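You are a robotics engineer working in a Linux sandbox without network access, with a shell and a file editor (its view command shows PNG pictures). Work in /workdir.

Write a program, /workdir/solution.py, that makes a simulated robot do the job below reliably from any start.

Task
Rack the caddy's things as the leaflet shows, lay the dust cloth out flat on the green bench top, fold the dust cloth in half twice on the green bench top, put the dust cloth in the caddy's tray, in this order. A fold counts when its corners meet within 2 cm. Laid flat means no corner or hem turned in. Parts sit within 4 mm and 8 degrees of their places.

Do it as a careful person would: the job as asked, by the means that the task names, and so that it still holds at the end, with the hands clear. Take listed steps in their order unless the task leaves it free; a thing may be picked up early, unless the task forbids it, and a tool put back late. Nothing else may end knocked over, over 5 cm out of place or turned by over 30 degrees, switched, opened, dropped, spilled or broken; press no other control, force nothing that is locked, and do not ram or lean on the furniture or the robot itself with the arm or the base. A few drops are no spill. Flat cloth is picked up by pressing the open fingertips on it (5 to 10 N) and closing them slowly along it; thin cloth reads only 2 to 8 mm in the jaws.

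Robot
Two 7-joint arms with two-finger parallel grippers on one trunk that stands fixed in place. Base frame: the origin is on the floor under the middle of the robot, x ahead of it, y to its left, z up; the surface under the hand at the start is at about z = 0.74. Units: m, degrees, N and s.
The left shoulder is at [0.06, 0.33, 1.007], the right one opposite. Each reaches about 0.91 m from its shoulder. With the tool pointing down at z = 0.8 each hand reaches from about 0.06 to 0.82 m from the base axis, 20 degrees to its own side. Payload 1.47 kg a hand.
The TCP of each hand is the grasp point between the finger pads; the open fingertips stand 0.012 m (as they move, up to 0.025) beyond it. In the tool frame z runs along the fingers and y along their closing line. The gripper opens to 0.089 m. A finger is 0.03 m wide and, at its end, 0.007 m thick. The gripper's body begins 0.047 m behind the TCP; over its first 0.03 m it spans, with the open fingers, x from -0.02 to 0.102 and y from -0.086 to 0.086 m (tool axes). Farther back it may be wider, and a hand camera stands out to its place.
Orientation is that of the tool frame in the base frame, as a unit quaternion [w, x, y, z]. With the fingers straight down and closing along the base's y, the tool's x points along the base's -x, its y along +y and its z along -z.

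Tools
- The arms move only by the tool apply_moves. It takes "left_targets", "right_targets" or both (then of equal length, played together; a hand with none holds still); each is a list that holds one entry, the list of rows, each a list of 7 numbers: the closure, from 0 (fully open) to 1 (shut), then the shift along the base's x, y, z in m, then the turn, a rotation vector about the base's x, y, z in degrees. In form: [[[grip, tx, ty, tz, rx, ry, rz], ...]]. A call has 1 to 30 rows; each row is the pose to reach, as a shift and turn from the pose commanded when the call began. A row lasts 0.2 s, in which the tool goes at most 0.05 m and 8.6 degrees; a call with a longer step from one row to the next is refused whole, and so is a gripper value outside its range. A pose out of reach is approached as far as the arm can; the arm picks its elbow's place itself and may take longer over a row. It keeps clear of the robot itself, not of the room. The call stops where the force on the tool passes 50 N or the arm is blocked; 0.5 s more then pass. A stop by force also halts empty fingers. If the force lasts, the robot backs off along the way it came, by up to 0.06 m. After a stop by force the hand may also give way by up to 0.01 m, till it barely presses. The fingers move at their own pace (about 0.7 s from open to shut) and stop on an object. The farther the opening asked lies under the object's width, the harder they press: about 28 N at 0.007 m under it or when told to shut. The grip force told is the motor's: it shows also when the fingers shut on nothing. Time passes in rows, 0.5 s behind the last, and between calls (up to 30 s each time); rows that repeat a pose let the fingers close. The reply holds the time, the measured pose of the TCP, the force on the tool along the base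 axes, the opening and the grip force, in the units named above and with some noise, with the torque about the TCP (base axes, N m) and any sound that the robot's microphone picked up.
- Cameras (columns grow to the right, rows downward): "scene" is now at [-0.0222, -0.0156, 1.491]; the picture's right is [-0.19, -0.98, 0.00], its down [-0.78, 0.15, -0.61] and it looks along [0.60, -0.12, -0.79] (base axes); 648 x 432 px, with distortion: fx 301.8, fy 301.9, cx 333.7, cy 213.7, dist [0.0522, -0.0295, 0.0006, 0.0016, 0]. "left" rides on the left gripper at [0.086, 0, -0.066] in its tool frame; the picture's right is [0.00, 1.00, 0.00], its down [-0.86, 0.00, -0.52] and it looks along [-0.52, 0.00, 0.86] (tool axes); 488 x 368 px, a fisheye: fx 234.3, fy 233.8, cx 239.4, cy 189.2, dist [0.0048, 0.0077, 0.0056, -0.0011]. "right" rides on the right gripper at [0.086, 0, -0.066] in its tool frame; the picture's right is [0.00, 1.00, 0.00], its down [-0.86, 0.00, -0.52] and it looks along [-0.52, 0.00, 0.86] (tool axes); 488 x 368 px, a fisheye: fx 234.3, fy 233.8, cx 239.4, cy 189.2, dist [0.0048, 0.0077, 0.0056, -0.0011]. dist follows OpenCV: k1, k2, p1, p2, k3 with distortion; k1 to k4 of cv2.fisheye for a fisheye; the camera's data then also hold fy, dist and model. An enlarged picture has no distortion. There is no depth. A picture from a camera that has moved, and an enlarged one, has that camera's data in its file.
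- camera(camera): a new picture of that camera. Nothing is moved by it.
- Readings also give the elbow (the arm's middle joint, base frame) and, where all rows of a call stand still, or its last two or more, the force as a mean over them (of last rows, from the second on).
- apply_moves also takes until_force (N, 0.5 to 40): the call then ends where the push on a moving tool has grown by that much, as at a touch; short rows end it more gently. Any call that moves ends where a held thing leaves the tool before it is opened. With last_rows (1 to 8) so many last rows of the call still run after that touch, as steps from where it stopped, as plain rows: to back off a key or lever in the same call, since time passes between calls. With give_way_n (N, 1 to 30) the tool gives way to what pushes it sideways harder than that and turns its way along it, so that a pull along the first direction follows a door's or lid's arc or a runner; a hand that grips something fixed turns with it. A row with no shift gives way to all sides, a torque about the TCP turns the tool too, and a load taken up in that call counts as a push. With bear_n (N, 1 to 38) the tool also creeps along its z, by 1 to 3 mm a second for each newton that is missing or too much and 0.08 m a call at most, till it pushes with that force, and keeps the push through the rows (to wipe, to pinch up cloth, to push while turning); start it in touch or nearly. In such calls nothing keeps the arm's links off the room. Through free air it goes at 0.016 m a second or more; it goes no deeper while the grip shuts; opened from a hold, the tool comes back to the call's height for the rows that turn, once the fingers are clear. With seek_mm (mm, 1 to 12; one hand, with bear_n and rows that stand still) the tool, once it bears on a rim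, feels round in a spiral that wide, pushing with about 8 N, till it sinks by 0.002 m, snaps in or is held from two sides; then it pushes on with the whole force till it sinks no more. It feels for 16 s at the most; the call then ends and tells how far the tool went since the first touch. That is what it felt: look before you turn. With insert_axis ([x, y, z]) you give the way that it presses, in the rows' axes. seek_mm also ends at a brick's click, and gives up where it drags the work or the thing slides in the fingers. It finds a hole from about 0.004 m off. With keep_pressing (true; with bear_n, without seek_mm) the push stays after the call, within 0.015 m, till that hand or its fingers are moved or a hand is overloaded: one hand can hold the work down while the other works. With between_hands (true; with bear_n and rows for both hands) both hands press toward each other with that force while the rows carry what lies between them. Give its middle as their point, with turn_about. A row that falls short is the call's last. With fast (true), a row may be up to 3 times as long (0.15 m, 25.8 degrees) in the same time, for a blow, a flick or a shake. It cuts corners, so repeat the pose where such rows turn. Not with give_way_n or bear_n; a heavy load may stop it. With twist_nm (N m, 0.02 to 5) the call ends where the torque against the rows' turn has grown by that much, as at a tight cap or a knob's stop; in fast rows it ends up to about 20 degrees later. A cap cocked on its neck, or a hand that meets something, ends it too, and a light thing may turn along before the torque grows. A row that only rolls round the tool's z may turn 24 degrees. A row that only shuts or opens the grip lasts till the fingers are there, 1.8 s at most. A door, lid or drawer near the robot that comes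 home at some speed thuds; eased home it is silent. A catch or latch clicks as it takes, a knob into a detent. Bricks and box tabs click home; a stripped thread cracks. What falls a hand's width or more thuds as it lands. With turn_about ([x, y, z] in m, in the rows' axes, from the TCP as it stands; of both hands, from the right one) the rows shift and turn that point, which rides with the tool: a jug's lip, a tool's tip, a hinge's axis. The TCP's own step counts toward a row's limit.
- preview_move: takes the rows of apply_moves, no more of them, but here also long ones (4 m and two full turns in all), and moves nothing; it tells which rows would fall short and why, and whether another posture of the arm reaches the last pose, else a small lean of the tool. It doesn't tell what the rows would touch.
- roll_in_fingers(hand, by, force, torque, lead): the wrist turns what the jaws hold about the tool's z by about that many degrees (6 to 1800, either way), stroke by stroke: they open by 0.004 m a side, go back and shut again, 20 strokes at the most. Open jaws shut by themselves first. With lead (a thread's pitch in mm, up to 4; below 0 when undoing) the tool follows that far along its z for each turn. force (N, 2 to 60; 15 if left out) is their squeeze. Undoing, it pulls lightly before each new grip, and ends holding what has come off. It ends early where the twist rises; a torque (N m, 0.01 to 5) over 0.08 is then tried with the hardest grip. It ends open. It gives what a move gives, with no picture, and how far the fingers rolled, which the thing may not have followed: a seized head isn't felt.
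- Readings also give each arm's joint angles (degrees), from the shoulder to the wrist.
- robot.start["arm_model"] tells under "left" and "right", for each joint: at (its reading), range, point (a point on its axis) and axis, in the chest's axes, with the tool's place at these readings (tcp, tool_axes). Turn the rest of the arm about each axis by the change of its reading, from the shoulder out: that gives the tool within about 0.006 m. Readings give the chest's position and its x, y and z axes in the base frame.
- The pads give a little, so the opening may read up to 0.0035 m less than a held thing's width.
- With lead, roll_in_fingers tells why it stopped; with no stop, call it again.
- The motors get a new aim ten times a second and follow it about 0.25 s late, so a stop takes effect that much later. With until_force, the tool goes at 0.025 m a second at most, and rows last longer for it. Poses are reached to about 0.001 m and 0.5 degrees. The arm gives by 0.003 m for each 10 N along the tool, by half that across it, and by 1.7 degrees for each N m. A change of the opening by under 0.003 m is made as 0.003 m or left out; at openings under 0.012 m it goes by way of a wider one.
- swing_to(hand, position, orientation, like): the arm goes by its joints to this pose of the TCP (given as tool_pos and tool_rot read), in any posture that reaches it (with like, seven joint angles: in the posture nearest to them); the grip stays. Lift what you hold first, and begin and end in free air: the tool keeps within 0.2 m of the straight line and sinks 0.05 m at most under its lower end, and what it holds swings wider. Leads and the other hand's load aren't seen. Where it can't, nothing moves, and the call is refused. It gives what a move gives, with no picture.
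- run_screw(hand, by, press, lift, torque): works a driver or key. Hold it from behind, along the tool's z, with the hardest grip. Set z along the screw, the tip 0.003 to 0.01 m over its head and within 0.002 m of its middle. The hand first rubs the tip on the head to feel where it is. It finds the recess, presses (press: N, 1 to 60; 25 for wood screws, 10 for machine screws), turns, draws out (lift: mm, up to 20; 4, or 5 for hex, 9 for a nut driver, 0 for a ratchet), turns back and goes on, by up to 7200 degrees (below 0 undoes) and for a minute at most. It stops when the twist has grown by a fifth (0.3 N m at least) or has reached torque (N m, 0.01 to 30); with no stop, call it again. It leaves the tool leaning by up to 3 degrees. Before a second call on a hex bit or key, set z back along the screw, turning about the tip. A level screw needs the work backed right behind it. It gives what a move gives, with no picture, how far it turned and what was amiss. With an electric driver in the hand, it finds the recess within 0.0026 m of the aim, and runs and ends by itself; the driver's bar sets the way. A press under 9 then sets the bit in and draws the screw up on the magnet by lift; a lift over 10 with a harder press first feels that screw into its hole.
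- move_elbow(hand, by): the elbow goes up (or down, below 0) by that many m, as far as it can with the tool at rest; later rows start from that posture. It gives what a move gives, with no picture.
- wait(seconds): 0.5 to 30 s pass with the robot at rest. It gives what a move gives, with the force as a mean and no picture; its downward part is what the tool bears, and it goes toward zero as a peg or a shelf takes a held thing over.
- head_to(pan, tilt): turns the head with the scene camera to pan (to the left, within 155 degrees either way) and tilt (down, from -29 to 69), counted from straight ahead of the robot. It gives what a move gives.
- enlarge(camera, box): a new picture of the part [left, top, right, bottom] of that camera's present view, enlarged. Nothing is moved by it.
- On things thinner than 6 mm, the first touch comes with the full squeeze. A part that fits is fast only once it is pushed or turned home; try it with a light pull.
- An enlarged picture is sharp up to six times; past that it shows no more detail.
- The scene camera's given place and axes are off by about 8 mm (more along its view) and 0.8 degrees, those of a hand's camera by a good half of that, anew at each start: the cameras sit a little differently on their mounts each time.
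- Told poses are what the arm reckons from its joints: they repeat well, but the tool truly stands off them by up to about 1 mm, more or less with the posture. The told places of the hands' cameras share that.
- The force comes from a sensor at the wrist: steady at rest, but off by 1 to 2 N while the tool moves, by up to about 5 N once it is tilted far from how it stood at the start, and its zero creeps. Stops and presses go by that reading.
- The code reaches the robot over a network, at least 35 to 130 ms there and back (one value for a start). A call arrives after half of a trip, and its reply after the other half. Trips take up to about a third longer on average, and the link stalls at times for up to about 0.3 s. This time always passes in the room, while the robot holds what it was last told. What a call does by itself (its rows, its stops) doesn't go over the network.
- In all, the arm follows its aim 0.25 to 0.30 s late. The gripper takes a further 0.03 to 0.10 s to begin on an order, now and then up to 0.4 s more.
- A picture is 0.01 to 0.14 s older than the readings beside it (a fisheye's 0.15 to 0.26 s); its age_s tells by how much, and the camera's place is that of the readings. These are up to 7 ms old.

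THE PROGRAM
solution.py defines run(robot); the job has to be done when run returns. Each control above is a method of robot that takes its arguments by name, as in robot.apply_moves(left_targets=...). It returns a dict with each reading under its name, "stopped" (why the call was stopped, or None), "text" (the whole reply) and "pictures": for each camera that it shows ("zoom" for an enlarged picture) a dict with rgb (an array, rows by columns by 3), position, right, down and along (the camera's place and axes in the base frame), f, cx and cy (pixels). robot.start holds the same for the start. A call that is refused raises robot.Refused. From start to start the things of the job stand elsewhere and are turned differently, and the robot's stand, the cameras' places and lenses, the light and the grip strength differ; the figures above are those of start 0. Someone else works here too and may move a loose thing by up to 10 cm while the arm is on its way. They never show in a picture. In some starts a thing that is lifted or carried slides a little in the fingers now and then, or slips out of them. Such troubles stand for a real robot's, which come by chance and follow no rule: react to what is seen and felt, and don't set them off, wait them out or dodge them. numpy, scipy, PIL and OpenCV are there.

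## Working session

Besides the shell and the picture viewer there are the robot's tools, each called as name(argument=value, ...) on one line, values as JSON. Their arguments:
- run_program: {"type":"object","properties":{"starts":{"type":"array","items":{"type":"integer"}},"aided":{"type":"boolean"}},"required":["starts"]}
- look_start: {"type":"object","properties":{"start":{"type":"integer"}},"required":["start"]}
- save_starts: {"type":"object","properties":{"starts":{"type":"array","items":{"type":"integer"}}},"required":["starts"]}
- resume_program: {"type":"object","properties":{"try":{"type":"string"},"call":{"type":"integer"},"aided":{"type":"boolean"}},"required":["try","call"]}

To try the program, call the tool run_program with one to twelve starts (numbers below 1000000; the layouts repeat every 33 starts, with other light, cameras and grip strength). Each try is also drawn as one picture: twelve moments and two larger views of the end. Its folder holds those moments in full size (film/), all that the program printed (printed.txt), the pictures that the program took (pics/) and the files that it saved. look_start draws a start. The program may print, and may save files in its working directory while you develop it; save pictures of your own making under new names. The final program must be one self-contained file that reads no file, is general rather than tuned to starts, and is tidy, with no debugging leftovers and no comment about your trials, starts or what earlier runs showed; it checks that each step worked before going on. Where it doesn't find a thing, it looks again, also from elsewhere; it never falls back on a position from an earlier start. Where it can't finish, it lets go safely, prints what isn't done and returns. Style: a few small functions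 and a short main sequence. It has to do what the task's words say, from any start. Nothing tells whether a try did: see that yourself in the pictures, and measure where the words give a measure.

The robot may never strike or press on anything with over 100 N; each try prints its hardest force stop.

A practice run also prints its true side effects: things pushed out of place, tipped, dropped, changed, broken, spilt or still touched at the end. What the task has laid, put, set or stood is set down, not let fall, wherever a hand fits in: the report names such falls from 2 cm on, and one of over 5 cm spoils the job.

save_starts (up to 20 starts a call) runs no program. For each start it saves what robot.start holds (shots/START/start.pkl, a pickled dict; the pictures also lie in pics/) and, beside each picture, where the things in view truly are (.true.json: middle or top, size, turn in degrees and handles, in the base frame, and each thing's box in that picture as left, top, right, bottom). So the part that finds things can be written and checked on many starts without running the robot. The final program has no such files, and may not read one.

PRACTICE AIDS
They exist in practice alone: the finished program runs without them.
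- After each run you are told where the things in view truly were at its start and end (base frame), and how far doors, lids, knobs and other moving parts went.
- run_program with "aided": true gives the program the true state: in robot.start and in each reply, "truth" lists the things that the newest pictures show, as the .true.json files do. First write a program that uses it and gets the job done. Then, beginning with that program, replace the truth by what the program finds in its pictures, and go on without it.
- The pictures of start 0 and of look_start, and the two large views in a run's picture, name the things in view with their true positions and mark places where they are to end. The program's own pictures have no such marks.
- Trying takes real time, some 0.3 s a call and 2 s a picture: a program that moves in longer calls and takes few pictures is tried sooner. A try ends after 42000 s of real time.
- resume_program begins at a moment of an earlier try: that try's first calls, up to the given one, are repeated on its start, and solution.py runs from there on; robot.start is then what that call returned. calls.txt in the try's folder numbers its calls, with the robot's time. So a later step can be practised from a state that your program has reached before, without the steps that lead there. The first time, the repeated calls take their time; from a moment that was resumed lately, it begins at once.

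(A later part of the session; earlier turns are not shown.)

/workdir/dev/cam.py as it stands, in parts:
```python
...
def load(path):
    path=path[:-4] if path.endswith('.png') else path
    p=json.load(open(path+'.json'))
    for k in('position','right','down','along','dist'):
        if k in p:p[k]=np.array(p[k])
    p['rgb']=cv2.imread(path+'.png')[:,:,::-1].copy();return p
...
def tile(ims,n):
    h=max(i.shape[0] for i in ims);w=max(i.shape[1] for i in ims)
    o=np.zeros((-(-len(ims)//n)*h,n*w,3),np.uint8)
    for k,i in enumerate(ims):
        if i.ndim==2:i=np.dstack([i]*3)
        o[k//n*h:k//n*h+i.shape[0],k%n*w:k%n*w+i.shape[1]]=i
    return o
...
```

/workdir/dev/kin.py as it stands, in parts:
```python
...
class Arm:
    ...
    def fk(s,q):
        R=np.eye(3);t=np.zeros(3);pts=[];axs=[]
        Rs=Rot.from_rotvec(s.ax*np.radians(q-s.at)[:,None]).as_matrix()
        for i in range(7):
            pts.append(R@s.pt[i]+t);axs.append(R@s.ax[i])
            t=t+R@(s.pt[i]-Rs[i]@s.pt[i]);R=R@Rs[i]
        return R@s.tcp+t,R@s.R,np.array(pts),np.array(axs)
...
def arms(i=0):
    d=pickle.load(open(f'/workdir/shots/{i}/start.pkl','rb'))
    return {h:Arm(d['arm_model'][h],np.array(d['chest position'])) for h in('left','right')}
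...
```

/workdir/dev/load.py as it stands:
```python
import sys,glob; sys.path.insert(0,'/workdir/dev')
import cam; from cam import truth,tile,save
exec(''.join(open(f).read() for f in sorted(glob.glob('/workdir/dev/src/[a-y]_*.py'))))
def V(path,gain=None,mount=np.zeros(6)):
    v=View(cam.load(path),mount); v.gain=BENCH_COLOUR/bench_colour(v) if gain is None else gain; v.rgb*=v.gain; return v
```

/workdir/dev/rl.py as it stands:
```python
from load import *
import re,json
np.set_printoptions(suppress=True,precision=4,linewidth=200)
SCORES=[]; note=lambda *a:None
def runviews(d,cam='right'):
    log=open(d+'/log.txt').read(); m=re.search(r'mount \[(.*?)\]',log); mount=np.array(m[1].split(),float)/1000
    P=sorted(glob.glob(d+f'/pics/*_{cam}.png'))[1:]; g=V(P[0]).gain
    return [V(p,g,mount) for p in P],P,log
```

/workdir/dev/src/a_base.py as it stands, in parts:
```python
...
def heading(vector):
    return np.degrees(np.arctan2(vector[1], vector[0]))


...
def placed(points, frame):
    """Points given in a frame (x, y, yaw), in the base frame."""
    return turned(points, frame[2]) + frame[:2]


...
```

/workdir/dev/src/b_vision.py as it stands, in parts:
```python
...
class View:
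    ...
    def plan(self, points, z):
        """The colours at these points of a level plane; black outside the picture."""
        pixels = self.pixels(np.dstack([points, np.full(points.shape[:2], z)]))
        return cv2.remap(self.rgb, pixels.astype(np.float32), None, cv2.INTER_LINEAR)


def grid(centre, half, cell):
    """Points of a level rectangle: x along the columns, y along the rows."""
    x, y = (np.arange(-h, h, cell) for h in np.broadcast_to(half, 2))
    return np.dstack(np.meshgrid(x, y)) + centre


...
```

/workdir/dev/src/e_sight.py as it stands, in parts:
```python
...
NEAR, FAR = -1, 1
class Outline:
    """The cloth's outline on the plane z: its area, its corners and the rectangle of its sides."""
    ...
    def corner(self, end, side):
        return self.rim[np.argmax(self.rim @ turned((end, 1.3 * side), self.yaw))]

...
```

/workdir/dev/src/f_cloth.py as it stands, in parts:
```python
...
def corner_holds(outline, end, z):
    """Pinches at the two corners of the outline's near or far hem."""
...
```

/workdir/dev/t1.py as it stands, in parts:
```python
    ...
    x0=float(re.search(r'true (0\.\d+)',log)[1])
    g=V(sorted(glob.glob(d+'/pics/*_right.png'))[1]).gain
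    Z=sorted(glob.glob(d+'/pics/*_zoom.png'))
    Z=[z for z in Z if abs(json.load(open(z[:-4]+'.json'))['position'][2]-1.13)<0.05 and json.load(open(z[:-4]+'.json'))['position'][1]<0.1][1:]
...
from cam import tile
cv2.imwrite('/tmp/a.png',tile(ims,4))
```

```bash
cd /workdir; for d in runs/01[2345]_start*; do echo -n "$(basename $d): "; grep -E "^(VARIANT|variant|V |fold2 cloth|carry cloth|carried cloth)" $d/log.txt | sed 's/, /,/g; s/ {}//; s/0\.\([0-9]\)/.\1/g;s/,\.74[0-9]\]/]/g' | tr '\n' ' ' | cut -c1-260; echo; done; sed -n 1,47p dev/cl4.py | cut -c1-240
```

```text
012_start10: fold2 cloth [[.458,.095],[.464,.096],[.481,.105],[.491,.107]] .768 .28 carry cloth [[.47,.079],[.473,.075],[.484,.032],[.495,.041]] .765 .24 carry cloth [[.475,.072],[.48,.073],[.485,.026],[.495,.032]] .764 .24 

012_start14: fold2 cloth [[.344,.139],[.344,.114],[.327,.116],[.337,.119]] .776 .27 carry cloth [[.372,.124],[.343,.089,.766],[.354,.071],[.368,.141]] .797 .2 

012_start19: carry cloth [[.523,.156],[.542,.154],[.558,.166],[.562,.167]] .774 .27 carry cloth [[.538,.159],[.533,.134],[.56,.151],[.558,.151]] .772 .28 

012_start21: fold2 cloth [[.535,.165],[.523,.154,.757],[.541,.143],[.547,.156]] .776 .26 carry cloth [[.543,.167],[.529,.151],[.539,.15],[.537,.15]] .772 .27 carry cloth [[.526,.083],[.519,.077,.753],[.534,.061],[.536,.082]] .782 .24 

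012_start28: fold2 cloth [[.472,.184],[.451,.128],[.491,.166],[.476,.165]] .78 .28 carry cloth [[.485,.125],[.465,.077],[.496,.113],[.488,.112]] .788 .24 carry cloth [[.482,.088],[.46,.037],[.495,.08],[.492,.081]] .786 .24 

012_start6: fold2 cloth [[.422,.192],[.421,.172],[.419,.174],[.428,.176]] .775 .27 carry cloth [[.435,.182],[.429,.15],[.434,.164],[.444,.161]] .779 .28 carry cloth [[.436,.158],[.428,.126],[.442,.155],[.448,.144]] .796 .16 

013_start21: fold2 cloth [[.57,.099],[.534,.049],[.526,.058],[.568,.053]] .768 .29 carry cloth [[.577,.107],[.536,.061],[.528,.066],[.581,.1]] .773 .29 

014_start10: fold2 cloth [[.448,.12],[.44,.111],[.44,.11,.758],[.552,-.017,.752]] .776 .27 carry cloth [[.48,.056],[.444,.112],[.438,.112],[.435,.055]] .777 .25 

014_start14: fold2 cloth [[.351,.115],[.346,.107],[.357,.129,.751],[.458,-.014,.759]] .783 .27 carry cloth [[.347,.13],[.347,.115],[.352,.137],[.36,.073,.75]] .775 .26 

014_start19: fold2 cloth [[.503,.04],[.505,.043],[.488,.021],[.505,.025]] .765 .28 carry cloth [[.5,.041],[.504,.045],[.476,.025],[.485,.017]] .767 .26 

014_start21: fold2 cloth [[.49,.129],[.484,.122],[.497,.138,.757],[.612,.011,.755]] .774 .28 carry cloth [[.522,.137],[.482,.126],[.494,.131],[.501,.108]] .773 .25 

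014_start28: fold2 cloth [[.454,.172],[.448,.15],[.53,.044,.766],[.56,.041,.779]] .783 .25 carry cloth [[.477,.158],[.467,.163],[.478,.176],[.457,.142,.753]] .776 .24 

014_start6: fold2 cloth [[.399,.191],[.392,.184],[.394,.201,.753],[.408,.165,.763]] .768 .28 carry cloth [[.427,.196],[.405,.2],[.402,.212],[.41,.176,.763]] .768 .27 

015_start1: fold2 cloth [[.446,.165],[.439,.159],[.441,.165],[.447,.149,.75]] .769 .27 carry cloth [[.448,.109],[.44,.103],[.436,.062],[.442,.051,.75]] .769 .29 carry cloth [[.457,.136],[.615,.067,.761],[.362,.059,.71],[.392,.057]] .79 .3 

015_start10: fold2 cloth [[.458,.117],[.445,.096],[.471,.161,.758],[.421,-.064,.753]] .777 .31 

015_start12: fold2 cloth [[.625,-.006,.751],[.593,-.016],[.618,-.032],[.616,-.03,.753]] .774 .25 carry cloth [[.625,.003],[.559,-.034],[.59,-.084],[.607,-.07]] .777 .22 

015_start14: fold2 cloth [[.538,.006,.753],[.528,.005,.751],[.525,.001],[.537,.007]] .785 .25 carry cloth [[.538,.006],[.488,.051],[.503,-.03],[.535,-.057]] .774 .23 

015_start15: fold2 cloth [[.679,-.015,.751],[.64,-.013],[.663,-.027],[.672,-.021]] .782 .26 carry cloth [[.664,-.001,.755],[.612,-.006],[.628,-.034],[.654,-.025]] .774 .26 

015_start19: fold2 cloth [[.496,-.087],[.501,-.094],[.503,-.101],[.498,-.087]] .779 .26 

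015_start20: fold2 cloth [[.392,-.055],[.409,-.056],[.401,-.017],[.4,-.046]] .795 .25 

015_start21: fold2 cloth [[.493,.143],[.487,.135],[.498,.164],[.551,.095,.767]] .781 .27 

015_start24: fold2 cloth [[.486,.084],[.481,.065],[.488,.118],[.483,.105]] .767 .28 carry cloth [[.506,.002],[.5,-.016],[.5,-.044],[.479,-.028]] .769 .27 carry cloth [[.507,.001],[.501,-.016],[.485,-.087],[.479,-.044]] .777 .27 

015_start28: fold2 cloth [[.447,-.064],[.468,-.071],[.466,-.071],[.463,-.051]] .773 .27 

015_start5: 
015_start6: fold2 cloth [[.392,.151],[.388,.149],[.403,.177],[.413,-.015]] .777 .31 

def look(g,c,tag,r=0.2):
    g.move(**{h:leaned(h,P(g.at(h),dz=0.05)) for h in SIDE if g.at(h)[2]<0.86} or {'right':g.at('right')})
    g.move(left=pose((0.40,0.42),1.0,np.clip(g.at('left')[3],-135,90),width=0.05),right=leaned('right',pose((c[0]-0.05,c[1]),1.07,0,(12,0)),0),step=0.048,turn=8.3)
    p=g.call('enlarge',camera='right',box=[60,40,420,280])['pictures']['zoom']; g.pic={k:np.array(v) if isinstance(v,list) else v for k,v in p.items()}
    return g.cloth(tag)
CFG=dict(spread=12,near=0.068,far=0.068)
def pair(m,e,z,w,lean):
    out={}
    for h in SIDE:
        l=lean+(CFG['spread']+max(lean,0)/3 if h=='left' else 0); xy=m+e*(-CFG['near'] if h=='left' else CFG['far'])
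        out[h]=at_tip(pose((0,0),0,wrap(heading(-SIDE[h]*e),heading(xy-SHOULDER[h])),l*e,w),[*xy,z+0.015*np.sin(np.radians(abs(l)))])
    return out
def least_lean(e,*pts):
    l=next(l for l in range(-4,50,2) if all(slack(h,p)>0 for m,z in pts for h,p in pair(m,e,z,0,l).items())); print('lean',l); return l
def shift(ps,**k): return {h:P(p,**k) for h,p in ps.items()}
def now(g): return {h:g.at(h) for h in SIDE}
def squeeze2(g,ps,force,n,fix=0):
    g.move(**{h:[P(p,dz=0.10,dxy=(0,SIDE[h]*0.12)),P(p,dz=0.08)] for h,p in ps.items()},step=0.048,turn=8.3)
    g.move(**shift(ps,dz=0.012)); touch(g,list(ps)); g.move(**now(g),hold=3,opts=dict(bear_n=force)); q=now(g); w=ps['right'][6]; g.log('bear')
    ws=list(np.linspace(w,0.013,n+1)[1:])+[0]
    g.move(**{h:[P(q[h],dxy=fix*(w-v)/2,dz=tipz(v)-tipz(w) if n>3 else 0,w=v) for v in ws] for h in ps},hold=3,opts=dict(bear_n=force)); g.log('shut')
    g.move(**shift(now(g),dz=0.02),step=0.01); print('PINCH2',w,force,n,[g.now[h+'_gripper_width'] for h in SIDE])
def lay2(g,e,lean,d,hang,end,stroke,drag=0.04,pics=True,wopen=0.03,low=0.012,s=0.068,step=0.02):
    t=(tip(g.at('left'))+tip(g.at('right')))[:2]/2; s0=end-d*(hang+drag); K=lambda xy,z,w=0: pair(xy,e,0.74+z,w,lean)
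    g.move(**K(t,hang+0.025),step=0.02); g.log('up')
    g.move(**{h:[K(s0+d*s_,z)[h] for s_,z in[(0,hang+0.015),(0.04,hang-0.02),(hang+drag-0.03,0.035),(hang+drag,low)]] for h in SIDE},step=step); g.cloth('down')
    g.move(**K(end,low,wopen),hold=1)
    g.move(**{h:[K(end,low+0.008,wopen)[h],K(end+d*stroke,low+0.012,wopen)[h],K(end+d*stroke,0.10,wopen)[h]] for h in SIDE},step=0.014)
def report(g,c,tag):
    C=look(g,c,tag); print('RESULT',tag,spreadof(C),g.thing('dust cloth')['lies_open'],np.round((C-C.mean(0))*1000).astype(int).tolist()); return C
def fold2(g,c,w=0.085,force=7,n=3,stroke=0.04,bias=0,**k):
    m,a,e,la,ln=sides(outline(g,0.746),unit(90)); print('strip',m.round(3),round(heading(a),1),round(la,3),round(ln,3))
    lean=least_lean(e,(m+a*0.11,0.90),(m-a*0.1,0.8)); ps=pair(m+a*bias,e,0.743,w,lean)
    enter(g,ps)
    squeeze2(g,ps,force,n); lay2(g,e,lean,-a,0.17-w/2,m-a*0.06,stroke,**k); return report(g,c,'fold2')
def regrip(g,c,w=0.065,pin=0.045,force=7,n=8,stroke=0.04,tag='carry',**k):
    m,a,e,la,ln=sides(outline(g,0.75),unit(90)); print('packet',m.round(3),round(heading(a),1),round(la,3),round(ln,3))
    lean=least_lean(e,(m+a*0.12,0.90),(m-a*0.1,0.85)); inner=m-a*(la/2-pin)
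    squeeze2(g,pair(inner-a*w/2,e,0.745,w,lean),force,n,a); lay2(g,e,lean,-a,la-pin,inner,stroke,**k); return report(g,c,tag)
def nudge(g,xy,d,far):
    h='right'; p=tip_pose(h,xy,0.74,heading(d)+90,0)
    g.move(right=[P(p,dz=0.06),P(p,dz=0.01)],step=0.048,turn=8.3); touch(g,[h]); q=P(g.at(h),dz=0.0008)
    g.move(right=[q,P(q,dxy=d*far)],step=0.008,hold=1); g.zoom([*xy,0.75],0.06); g.cloth('pushed'); g.move(right=[P(q,dxy=d*(far-0.01)),P(q,dxy=d*(far-0.01),dz=0.06)],step=0.02); C=g.cloth('nudged')
    print('RESULT nudge',spreadof(C),np.round((C-C.mean(0))*1000).astype(int).tolist()); return C

def enter(g,ps):
    g.move(right=P(ps['right'],z=0.95,dxy=(-0.03,-0.15)),step=0.048,turn=8.3); g.swing('left',P(ps['left'],z=0.98,dxy=(0,0.25)))
```

```bash
cd /workdir; cat > dev/plans.py <<'E'
"""plans.py RUN starts(comma) idx(comma) ncols scale: plan views of look_down pictures"""
from rl import *
import sys
from cam import tile
ims=[]; run=sys.argv[1]
for s in sys.argv[2].split(','):
    d=f'/workdir/runs/{run}_start{s}'; log=open(d+'/log.txt').read()
    mount=np.array(re.search(r'mount \[(.*?)\]',log)[1].split(),float)/1000
    g=V(sorted(glob.glob(d+'/pics/*_right.png'))[1]).gain
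    Z=[(z,json.load(open(z[:-4]+'.json'))) for z in sorted(glob.glob(d+'/pics/*_zoom.png'))]
    Z=[(z,j) for z,j in Z if j['position'][2]<1.3]
    for i in map(int,sys.argv[3].split(',')):
        if i>=len(Z): ims.append(np.zeros_like(ims[-1])); continue
        z,j=Z[i]; v=V(z,g,mount); c=np.array(j['position'][:2])+np.array(j['along'][:2])/-j['along'][2]*(j['position'][2]-.74)*.6
        try: c=Outline(v,c,.745).centre
        except Exception: pass
        r=float(sys.argv[6]) if len(sys.argv)>6 else .22
        P=grid(c,r,.001/float(sys.argv[5])); im=v.plan(P,.745).clip(0,255).astype(np.uint8)[...,::-1].transpose(1,0,2)[::-1,::-1].copy()
        cv2.putText(im,f"{s}:{z.split('/')[-1][:3]}",(3,14),0,0.45,(0,255,255),1); ims.append(im)
cv2.imwrite('/tmp/a.png',tile(ims,int(sys.argv[4])))
E
dev/py plans.py 019 21,43,1,127,52,90 1,2,3,-1 8 0.55; grep -h "pinched" runs/019_start{21,43,1,127,52,90}/log.txt | sed 's/, /,/g; s/0\.\([0-9]\)/.\1/g; s/T\[[^]]*\]//g' | awk '$2 ~ /t=5[0-9]\./' | cut -c1-200
```

```text
pinched t=55.2 l:[.5483,.4052,.77] [88.0,.0,-.0] F[-.1,.3,-.2]  w.0029 g27.8 r:[.516,.242,.7734] [88.0,1.0,3.0] F[-.2,-.3,.3]  w.0029 g6.3 
pinched t=54.4 l:[.5337,.3707,.7707] [84.0,.0,-.0] F[.0,.0,-.1]  w.0027 g25.8 r:[.4863,.2113,.7748] [83.0,4.0,3.0] F[.0,-.2,.0]  w.003 g5.7 
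pinched t=53.5 l:[.5405,.4314,.7696] [83.0,.0,-.0] F[-.1,.1,-.1]  w.0027 g27.9 r:[.4949,.2699,.7738] [83.0,4.0,3.0] F[.3,.4,.0]  w.0024 g28.2 
pinched t=52.5 l:[.5594,.5031,.7701] [93.0,.0,.0] F[.0,.3,-.1]  w.0031 g6.1 r:[.5373,.3422,.7718] [92.0,-2.0,36.0] F[.3,-.2,.0]  w.0027 g3.5 
pinched t=54.5 l:[.557,.4114,.7695] [83.0,.0,-.0] F[-.1,.0,-.1]  w.0032 g3.2 r:[.5121,.2548,.7719] [83.0,4.0,3.0] F[.1,-.2,-1.1]  w.0028 g7.6 
```

View /tmp/a.png

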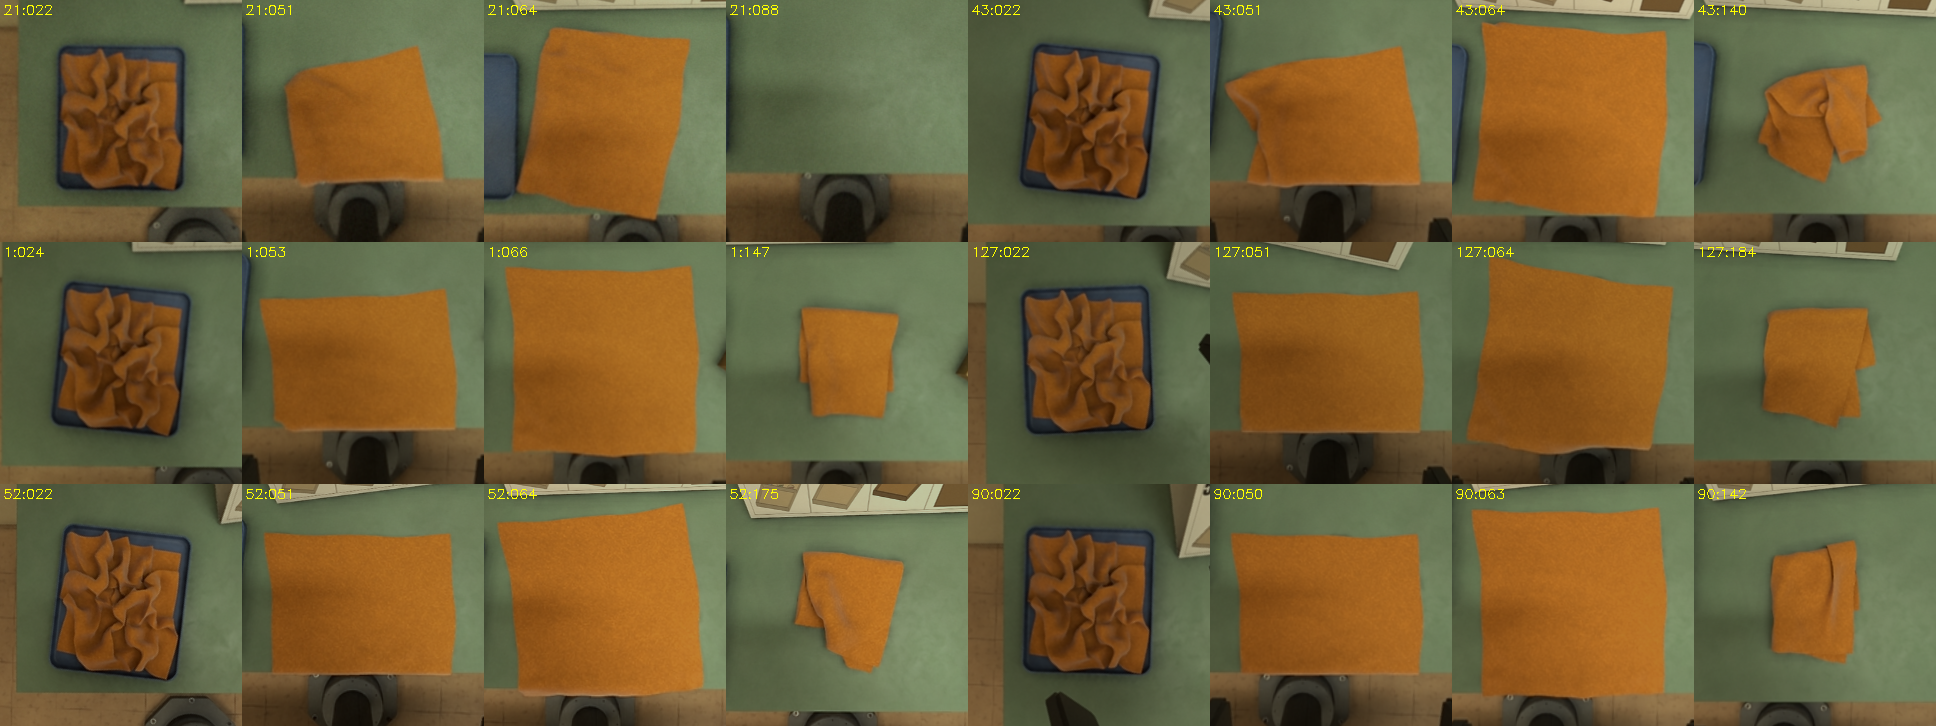

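```bash
cd /workdir; cat > dev/t2.py <<'E'
from rl import *
from cam import tile
ims=[]
for s in (21,43,104,52):
    d=f'/workdir/runs/019_start{s}'; log=open(d+'/log.txt').read()
    mount=np.array(re.search(r'mount \[(.*?)\]',log)[1].split(),float)/1000
    x0=float(re.search(r'true (0\.\d+)',log)[1])
    g=V(sorted(glob.glob(d+'/pics/*_right.png'))[1]).gain
    Z=[z for z in sorted(glob.glob(d+'/pics/*_zoom.png')) if json.load(open(z[:-4]+'.json'))['position'][2]<1.3]
    T=np.array(eval(re.search(r'heap true (\[\[.*?\]\])',log)[1]))/1000+[x0,0,.74]
    v=V(Z[1],g,mount); c=T[:,:2].mean(0); o=Outline(v,c,.75); H=corner_holds(o,NEAR,.7465); k=3200
    P=grid(c,.15,1/k); im=(v.plan(P,.747)*1.4).clip(0,255).astype(np.uint8)[...,::-1].copy(); px=lambda p:tuple(((p[:2]-P[0,0])*k).round().astype(int).tolist())
    for C in T: cv2.circle(im,px(C),4,(255,0,0),1)
    for h,p in H.items():
        for sg in(-1,1):
            q=placed(np.array([(-.015,sg*.0225),(.015,sg*.0225),(.015,sg*.0295),(-.015,sg*.0295)]),np.r_[p.xy,p.yaw]); cv2.polylines(im,[np.array([px(a) for a in q])],True,(0,255,0),1)
    print(s,(o.corner(NEAR,1)-T[1,:2])*1000,(o.corner(NEAR,-1)-T[2,:2])*1000,o.yaw,heading(T[0]-T[1]),np.array(eval(re.search(r'heap true (\[\[.*?\]\])',log)[1]))[:,2])
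    ims.append(im.transpose(1,0,2)[::-1,::-1].copy())
cv2.imwrite('/tmp/a.png',tile(ims[:2],2))
E
dev/py t2.py; grep -hE "^heap|heap true|^taut" runs/019_start*/log.txt | sed 's/ l:.*//; s/top.*//' | tr '\n' ' ' | sed 's/heap \[/\n[/g; s/, /,/g'| cut -c1-150
```

```text
21 [ 7.   -5.25] [ 4.   -5.25] -1.4878692626953125 0.5456575934157208 [ 5  5 15  5]
43 [ 5.5  -4.75] [ 2.5  -3.75] -6.8699951171875 -4.628137537732353 [ 5  5 15  5]
104 [ 4.75 -2.75] [ 2.75 -4.75] 1.1017061471939087 2.726310993906268 [ 5  5 15  5]
52 [ 6.   -4.75] [ 5.   -2.75] -6.4993438720703125 -5.169827887557863 [ 5  5 15  5]

[0.112 0.448] [0.062 0.25 ] -7.0379   heap true [[315,437,5],[105,453,5],[57,255,15],[283,230,5]]  taut 0.131 t=61.6 
[0.1567 0.4883] [0.1327 0.2853] 1.1017   heap true [[363,502,5],[153,492,5],[130,290,15],[357,293,5]]  taut 0.141 t=61.0 
[0.1289 0.5151] [0.1089 0.3141] 2.5791   heap true [[334,534,5],[124,522,5],[103,319,15],[331,325,5]]  taut 0.136 t=61.4 taut 0.127 t=135.8 
[0.1217 0.4736] [0.0637 0.2786] -8.858   heap true [[327,452,5],[118,479,5],[61,283,15],[285,247,5]]  taut 0.142 t=60.1 
[0.0676 0.2871] [0.0646 0.0861] 6.953   heap true [[270,323,5],[61,290,5],[60,86,15],[286,114,5]]  taut 0.139 t=64.1 
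[0.1108 0.4692] [0.0478 0.2772] -10.751   heap true [[316,442,5],[108,475,5],[44,281,15],[267,238,5]]  taut 0.135 t=77.5 
[0.104  0.4866] [0.047  0.2906] -8.427   heap true [[309,465,5],[100,490,5],[43,294,15],[268,260,5]]  taut 0.141 t=66.6 
[0.0682 0.4195] [0.0352 0.2185] -2.1211   heap true [[272,427,5],[62,425,5],[31,224,15],[259,219,5]]  taut 0.126 t=62.8 taut 0.086 t=126.9 
[0.106  0.3885] [0.054  0.1915] -6.87   heap true [[310,376,5],[100,393,5],[51,195,15],[277,169,5]]  taut 0.124 t=62.8 
[0.079  0.4286] [0.029  0.2326] -6.953   heap true [[284,415,5],[74,434,5],[24,236,15],[250,208,5]]  taut 0.143 t=63.6 taut 0.120 t=127.8 
[0.0886 0.3802] [0.0746 0.1762] 5.856   heap true [[293,405,5],[84,383,5],[72,180,15],[299,196,5]]  taut 0.139 t=59.3 
[0.1945 0.3565] [0.1585 0.1555] -1.6683   heap true [[398,359,5],[188,360,5],[154,159,15],[382,150,5]]  taut 0.138 t=56.4 
```

View /tmp/a.png

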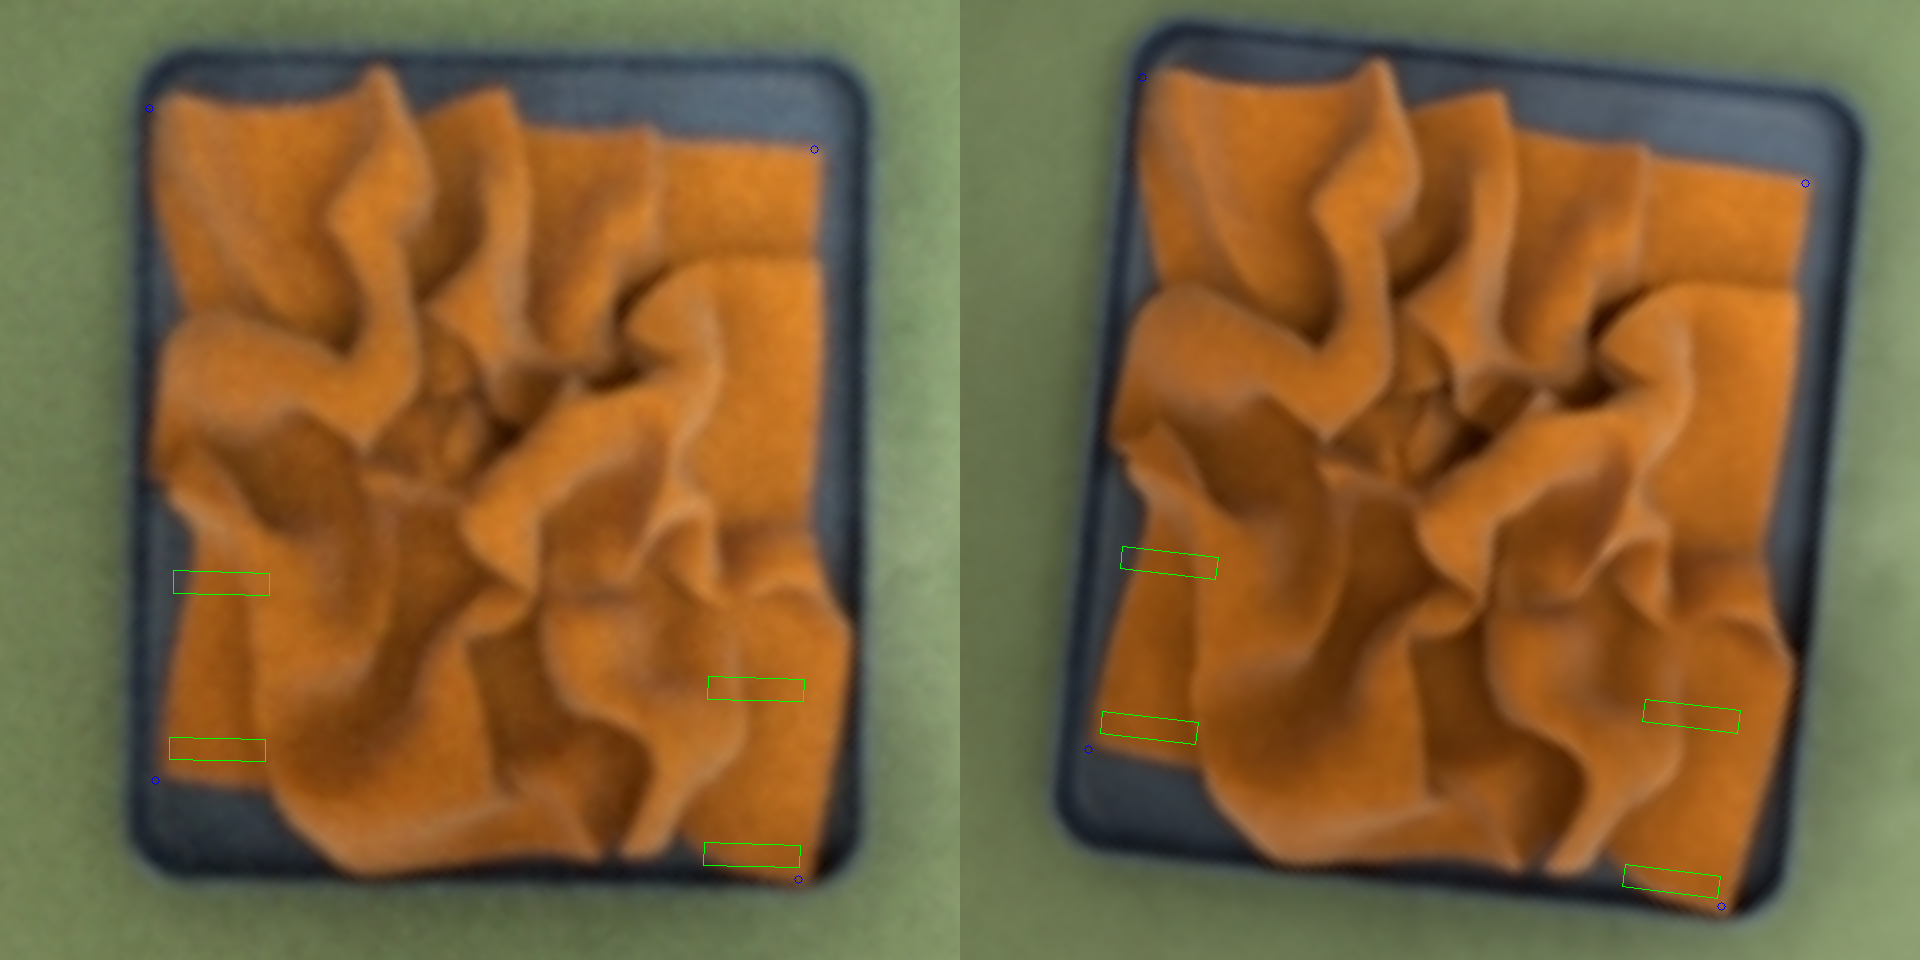

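```bash
cd /workdir; cat > dev/multi.py <<'E'
"""multi.py RUN starts idx kind ncols scale"""
import sys,glob
from cam import *
ims=[]
for s in sys.argv[2].split(','):
    fs=[f for f in sorted(glob.glob(f'/workdir/runs/{sys.argv[1]}_start{s}/pics/*.png')) if sys.argv[4] in f.split('/')[-1] and not f.split('/')[-1].startswith('000')]
    for i in map(int,sys.argv[3].split(',')):
        try: f=fs[i]
        except IndexError: ims.append(np.zeros_like(ims[-1])); continue
        im=cv2.imread(f); k=float(sys.argv[6])*640/im.shape[1]
        im=cv2.resize(im,None,fx=k,fy=k,interpolation=cv2.INTER_AREA); cv2.putText(im,s+':'+f.split('/')[-1][:-4],(3,14),0,0.45,(0,255,255),1); ims.append(im)
cv2.imwrite('/tmp/a.png',tile(ims,int(sys.argv[5])))
E
dev/py multi.py 019 52,90,138,168,185,127 -3,-2 zoom 6 0.5; cat dev/kin.py | head -60; cat dev/kcheck.py | head -70
```

```text
import numpy as np, pickle
from scipy.spatial.transform import Rotation as Rot
class Arm:
    def __init__(s,m,chest):
        s.at=np.array(m['at']);s.rng=np.array(m['range']);s.pt=np.array(m['point'])+chest;s.ax=np.array(m['axis']);s.ax/=np.linalg.norm(s.ax,axis=1)[:,None]
        s.tcp=np.array(m['tcp'])+chest;s.R=np.array(m['tool_axes']).T
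    def fk(s,q):
        R=np.eye(3);t=np.zeros(3);pts=[];axs=[]
        Rs=Rot.from_rotvec(s.ax*np.radians(q-s.at)[:,None]).as_matrix()
        for i in range(7):
            pts.append(R@s.pt[i]+t);axs.append(R@s.ax[i])
            t=t+R@(s.pt[i]-Rs[i]@s.pt[i]);R=R@Rs[i]
        return R@s.tcp+t,R@s.R,np.array(pts),np.array(axs)
    def ik(s,p,R,q0,n=60):
        q=np.array(q0,float)
        for _ in range(n):
            P,Q,pts,axs=s.fk(q)
            e=np.r_[p-P,0.3*Rot.from_matrix(R@Q.T).as_rotvec()]
            if np.linalg.norm(e)<2e-4: break
            J=np.r_[np.cross(axs,P-pts).T,0.3*axs.T]
            dq=np.degrees(J.T@np.linalg.solve(J@J.T+4e-4*np.eye(6),e))
            q=np.clip(q+dq*min(1,20/np.abs(dq).max()),s.rng[:,0]+2,s.rng[:,1]-2)
        return q,np.linalg.norm(e)
def down(yaw,lean=0,toward=0):
    R=Rot.from_euler('z',yaw,degrees=True)*Rot.from_euler('x',180,degrees=True)
    a=np.radians(toward)
    return (Rot.from_rotvec(np.radians(lean)*np.array([np.sin(a),-np.cos(a),0]))*R).as_matrix()
def arms(i=0):
    d=pickle.load(open(f'/workdir/shots/{i}/start.pkl','rb'))
    return {h:Arm(d['arm_model'][h],np.array(d['chest position'])) for h in('left','right')}
if __name__=='__main__':
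    A=arms()
    d=pickle.load(open(f'/workdir/shots/9/start.pkl','rb'))
    for h in A: print(A[h].fk(np.array(d[h+'_joint angles']))[:2],d[h+'_tool_pos'])
    for h,sg in(('left',1),('right',-1)):
        q,e=A[h].ik(np.array([0.25,0.65*sg,1.05]),down(60*sg),[-60,-15,0,115,0,80,0]);print(h,q.round(),e)
    for z in(0.75,0.85,0.95,1.05):
      for lean in(0,15,30,45,60):
        r=0.5;q=np.array([0,0,0,110,0,60,0.])
        while True:
            q2,e=A['right'].ik(np.array([0.06+r,-0.33,z]),down(0,lean),q)
            if e>1e-3:break
            q=q2;r+=0.005
        print(z,lean,round(r-0.005,3),q.round(),end=' | ')
      print()
"""Kinematic check of solution.py with perception stubbed by the given patch file."""
import sys,os; sys.path.insert(0,'/workdir/dev')
from fake import *
for i in map(int,sys.argv[2:]):
    os.makedirs(f'/tmp/f/start{i}',exist_ok=True);os.chdir(f'/tmp/f/start{i}');ns={};exec(open('/workdir/solution.py').read(),ns);f=Fake(i);ns['F']=f;exec(open(sys.argv[1]).read(),ns);ns['run'](f);print(i,'t',round(f.r['t']),'calls',f.calls,'bad',f.bad)
```

View /tmp/a.png

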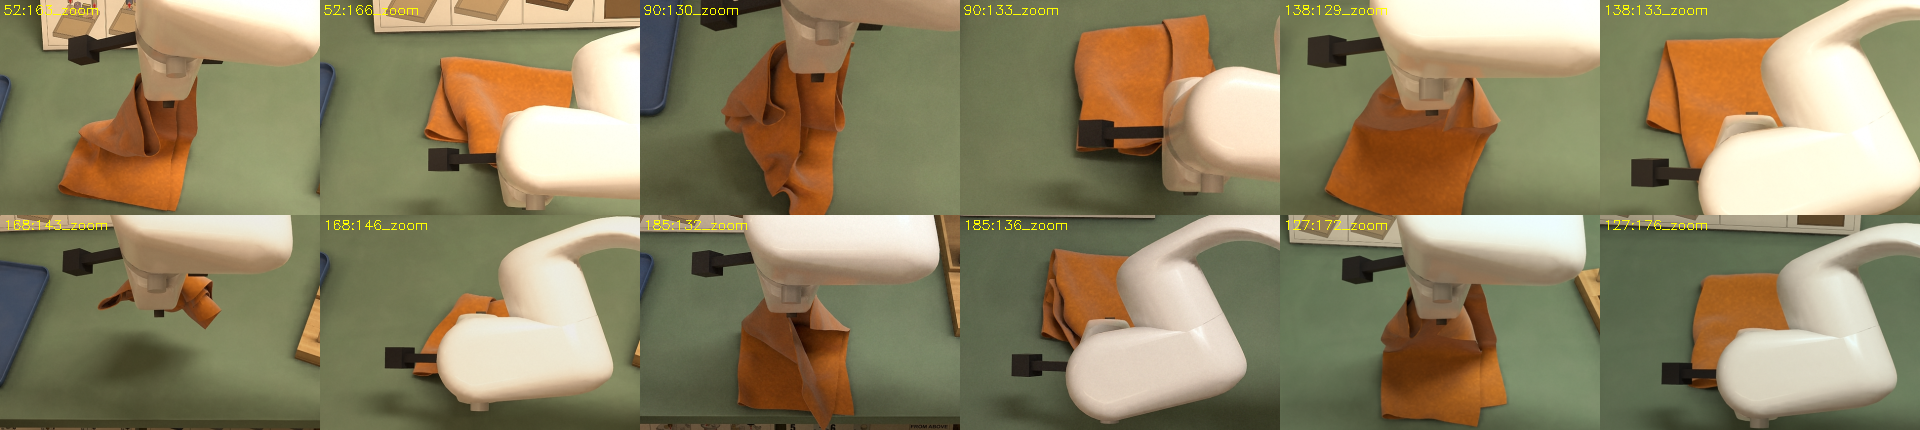

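```bash
cd /workdir; cat dev/fake.py | cut -c1-220; cat /tmp/pc.py; grep -n "^def lay" -A10 dev/cl3.py dev/lib0.py | cut -c1-240 | head -30; dev/py -c "
from kin import *
A=arms(); a=A['left']; print(a.rng.tolist()); q=np.array([0,0,0,90,0,90,0.]); P,R,pts,ax=a.fk(q); print(P.round(3)); print(pts.round(3)); print(ax.round(2))"; grep -h "^zone" runs/019_*/log.txt | sed 's/.*edge=np.float64(\(.....\).*true/\1/' | tr '\n' ';'
```

```text
"""Kinematic stand-in for the robot: checks calls for form, step limits and reach; no physics."""
import sys,os,pickle,json,numpy as np
sys.path.insert(0,'/workdir/dev')
from scipy.spatial.transform import Rotation as Rot
import kin,cam
class Fake:
    class Refused(Exception):pass
    def __init__(s,i):
        s.start=pickle.load(open(f'/workdir/shots/{i%33}/start.pkl','rb'));s.r={k:v for k,v in s.start.items()};s.start['truth']=s.r['truth']=list(cam.truth(i).values());s.A=kin.arms(i%33);s.calls=0;s.bad=0
    def pose(s,h):
        w,x,y,z=s.r[h+'_tool_rot'];return np.array(s.r[h+'_tool_pos']),Rot.from_quat([x,y,z,w])
    def set(s,h,p,R,q0=None):
        q,e=s.A[h].ik(p,R.as_matrix(),s.r[h+'_joint angles'] if q0 is None else q0)
        if e>0.002: s.bad+=1;print('UNREACHABLE call',s.calls,h,p.round(3),round(e,3),q.round()) if s.bad<2 else 0
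        x,y,z,w=R.as_quat();s.r[h+'_tool_pos']=p.tolist();s.r[h+'_tool_rot']=[w,x,y,z];s.r[h+'_joint angles']=q.tolist()
    def clear(s):
        P=[]
        for h in s.A:
            t,R,pts,_=s.A[h].fk(np.array(s.r[h+'_joint angles']));c=[pts[3],pts[5],pts[6],t-0.06*R[:,2]]
            P.append(np.concatenate([np.linspace(a,b,8) for a,b in zip(c,c[1:])]))
        d=np.linalg.norm(P[0][:,None]-P[1],axis=2).min()
        if d<0.13: print('ARMS CLOSE call',s.calls,round(d,3),[f.name for f in __import__('traceback').extract_stack()][2:5])
    def apply_moves(s,**k):
        s.calls+=1
        for h in s.A:
            if h+'_targets' in k:
                rows=np.array(k[h+'_targets'][0]);assert 1<=len(rows)<=30 and np.isfinite(rows).all();p,R=s.pose(h);a=np.zeros(7)
                for r in rows:
                    assert np.linalg.norm(r[1:4]-a[1:4])<=0.05 and np.degrees((Rot.from_rotvec(r[4:],degrees=True)*Rot.from_rotvec(a[4:],degrees=True).inv()).magnitude())<=8.6,(a,r);a=r
                    s.set(h,p+r[1:4],Rot.from_rotvec(r[4:],degrees=True)*R)
        s.clear();s.r['t']+=0.2*len(rows)+0.6;return dict(s.r)
    def swing_to(s,hand,position,orientation,like=None):
        s.calls+=1;w,x,y,z=orientation;s.set(hand,np.array(position),Rot.from_quat([x,y,z,w]),like);s.clear();s.r['t']+=3;return dict(s.r)
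    def enlarge(s,**k): s.calls+=1;return dict(s.r,pictures={'zoom':s.start['pictures']['scene']})
    def __getattr__(s,n): return lambda **k: dict(s.r)
if __name__=='__main__':
    for i in map(int,sys.argv[1:]):
        os.makedirs(f'/tmp/f/start{i}',exist_ok=True);os.chdir(f'/tmp/f/start{i}');ns={};exec(open('/workdir/solution.py').read(),ns);f=Fake(i)
        if 'look' in ns:
            old=ns['look']
            def look(g,c,tag,r=0):
                old(g,c,tag);c=np.array(c);g.c=c
                return np.array([[c[0]+a,c[1]+b,0.74] for a,b in((.165,.17),(-.165,.17),(-.165,-.17),(.165,-.17))])
            ns['outline']=lambda g,z:g.c[:2]+np.array([[np.cos(t),np.sin(t)] for t in np.linspace(0,6.28,200)]).clip(-.6,.6)*.15
            ns['look']=look;ns['Rig'].cloth=lambda *a:np.zeros((4,3));ns['spreadof']=lambda C:5;f.r['right_gripper_width']=0.004
        ns['held']=lambda *a:True;ns['touch']=lambda *a:None;next(t for t in f.r['truth'] if t['name']=='dust cloth')['lies_open']=1;ns['Rig'].log=lambda *a:None;ns['run'](f);print(i,'t',round(f.r['t']),'calls',f.calls)
import types
note=lambda *a:None; Rig.log=lambda *a:None; Rig.view=lambda *a:None; Rig.audit=lambda *a:None; Rig.seen=lambda *a:None; Rig.peek=lambda *a:None; _corners=lambda *a:None
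Rig.gap=lambda *a:0.003; Rig.holds=lambda *a:True
T=[t for t in F.r['truth'] if t['name']=="caddy's tray"][0]; fr=np.r_[T['top'][:2],T['yaw']]
HC=np.array([t for t in F.r['truth'] if t['name']=="dust cloth"][0]['own_corners'])[:,:2]; x0=[t for t in F.r['truth'] if t['name']=="green bench top"][0]['top'][0]-.32
search_caddy=lambda *a:fr; fit_edges=lambda v,s,e,c,*a:(c,np.zeros(6),1); survey_caddy=lambda *a:types.SimpleNamespace(frame=fr); slide_caddy=lambda r,s,g:s; bench_edge=lambda *a:x0
N=[0]; yc=min(0,HC[:,1].min()-.215); ys=min(yc+.085,0)
def init(s,v,c,z):
    k=N[0]; N[0]+=1; s.area=.1
    if k<2: s.centre=HC.mean(0); s.yaw=heading(HC[1]-HC[2])-90; s.size=np.array([.2,.2]); s.rim=HC; return
    cx,cy,a,b=[(.1,yc,.32,.34),(.173,yc,.34,.34),(.144,ys,.34,.17),(.09,ys,.17,.17),(.06,ys,.17,.17),(.17,yc,.17,.17)][k-2+(VARIANT==1 and k>=4)]
    s.centre=np.array([x0+cx,cy]); s.yaw=0; s.size=np.array([a,b]); s.rim=s.centre+s.size/2*np.array([(1,1),(1,-1),(-1,-1),(-1,1)])
Outline.__init__=init
_mv=Rig.move
def mv(s,p,*a,**k):
    b=F.bad; F.bad=min(F.bad,0); r=_mv(s,p,*a,**k)
    if F.bad: print('   in',sys._getframe(1).f_code.co_name,sys._getframe(2).f_code.co_name,F.bad)
    F.bad+=b; return r or 'until_force' in k
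Rig.move=mv
dev/cl3.py:127:def lay(g,hands,d,hang,end,stroke,drag=0.04,pic=False):
dev/cl3.py-128-    t={h:tip(g.at(h))[:2] for h in hands};p0={h:g.at(h) for h in hands};m=np.mean(list(t.values()),0); shift=end-d*(hang+drag)-m
dev/cl3.py-129-    def K(s,z,f=1): return {h:reach(h,[*(t[h]+f*shift+d*s),0.74+z],p0[h][3],p0[h][4:6]) for h in hands}
dev/cl3.py-130-    g.move(**K(0,hang+0.025,0),step=0.02);g.log('up',hands)
dev/cl3.py-131-    if pic: g.zoom([*m,0.83],0.15)
dev/cl3.py-132-    g.move(**{h:[K(*k)[h] for k in[(0,hang+0.015),(0.04,hang-0.02),(hang+drag-0.03,0.035),(hang+drag,0.012)]] for h in hands},step=0.02,turn=6);g.log('down',hands)
dev/cl3.py-133-    g.move(**{h:P(g.at(h),w=0.024) for h in hands},hold=1)
dev/cl3.py-134-    g.move(**{h:[leaned(h,P(g.at(h),dz=0.008)),leaned(h,P(g.at(h),dxy=d*stroke,dz=0.012)),leaned(h,P(g.at(h),dxy=d*stroke,dz=0.05))] for h in hands},step=0.012)
dev/cl3.py-135-def fold1(g,C,c,way,w,stroke):
dev/cl3.py-136-    Q=order(C);m=dict(left=(Q[0]+Q[3])/2,right=(Q[1]+Q[2])/2);a=U(m['left']-m['right']);d=np.array([a[1],-a[0]])*way
dev/cl3.py-137-    def make(h,t): return tip_pose(h,m[h]-SIDE[h]*a*(0.025+0.01*t),0.742,heading(a),w+0.01*t,yaw=wrap(heading(a*SIDE[h]),90*SIDE[h]))
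--
dev/cl3.py:161:def lay1(g,d,hang,end,release,ridge,drag=0.04):
dev/cl3.py-162-    h='right'; p0=g.at(h); t=tip(p0)[:2]; s0=end-d*(hang+drag)
dev/cl3.py-163-    K=lambda xy,z: reach(h,[*xy,0.74+z],p0[3])
dev/cl3.py-164-    g.move(right=K(t,hang+0.025),step=0.02,turn=6);g.log('up',[h]); g.zoom([*t,0.83],0.14)
dev/cl3.py-165-    g.move(right=[K(s0+d*s,z) for s,z in[(0,hang+0.015),(0.04,hang-0.02),(hang+drag-0.03,0.035),(hang+drag,0.012)]],step=0.02,turn=6); g.zoom([*end,0.76],0.09); g.cloth('down')
dev/cl3.py-166-    if release=='stay':
dev/cl3.py-167-        g.move(right=P(g.at(h),w=OPEN),hold=4); g.zoom([*end,0.76],0.09); C=g.cloth('stay'); print('RESULT fold2',spreadof(C)); return
dev/cl3.py-168-    g.move(right=P(g.at(h),w=0.03),hold=1)
dev/cl3.py-169-    g.move(right=[P(g.at(h),dz=0.008),P(g.at(h),dxy=d*release,dz=0.012),P(g.at(h),dxy=d*release,dz=0.06)],step=0.012); g.zoom([*end,0.76],0.09)
dev/cl3.py-170-def nose(N,a,n,tilt,w):
dev/cl3.py-171-    t=np.radians(tilt); z=np.r_[a*np.sin(t),-np.cos(t)]; y=np.r_[a*np.cos(t),np.sin(t)]; c=np.array(N)+y*w/2-z*tipz(w)
[[-175.0, 175.0], [-116.0, 118.0], [-175.0, 175.0], [-3.0, 181.0], [-175.0, 175.0], [-95.0, 178.0], [-175.0, 175.0]]
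[0.531 0.33  1.131]
[[0.06  0.33  1.007]
 [0.06  0.33  1.007]
 [0.06  0.33  1.3  ]
 [0.113 0.33  1.3  ]
 [0.455 0.33  1.377]
 [0.455 0.33  1.377]
 [0.531 0.33  1.28 ]]
[[ 0.  0. -1.]
 [-0.  1.  0.]
 [ 0. -0. -1.]
 [-0.  1.  0.]
 [-1. -0.  0.]
 [-0.  1. -0.]
 [ 0.  0.  1.]]
0.396 0.401;0.343 0.351;0.393 0.401;0.342 0.351;0.448 0.451;0.395 0.401;0.340 0.351;0.441 0.451;0.391 0.401;0.447 0.451;0.244 0.251;0.445 0.451;
```

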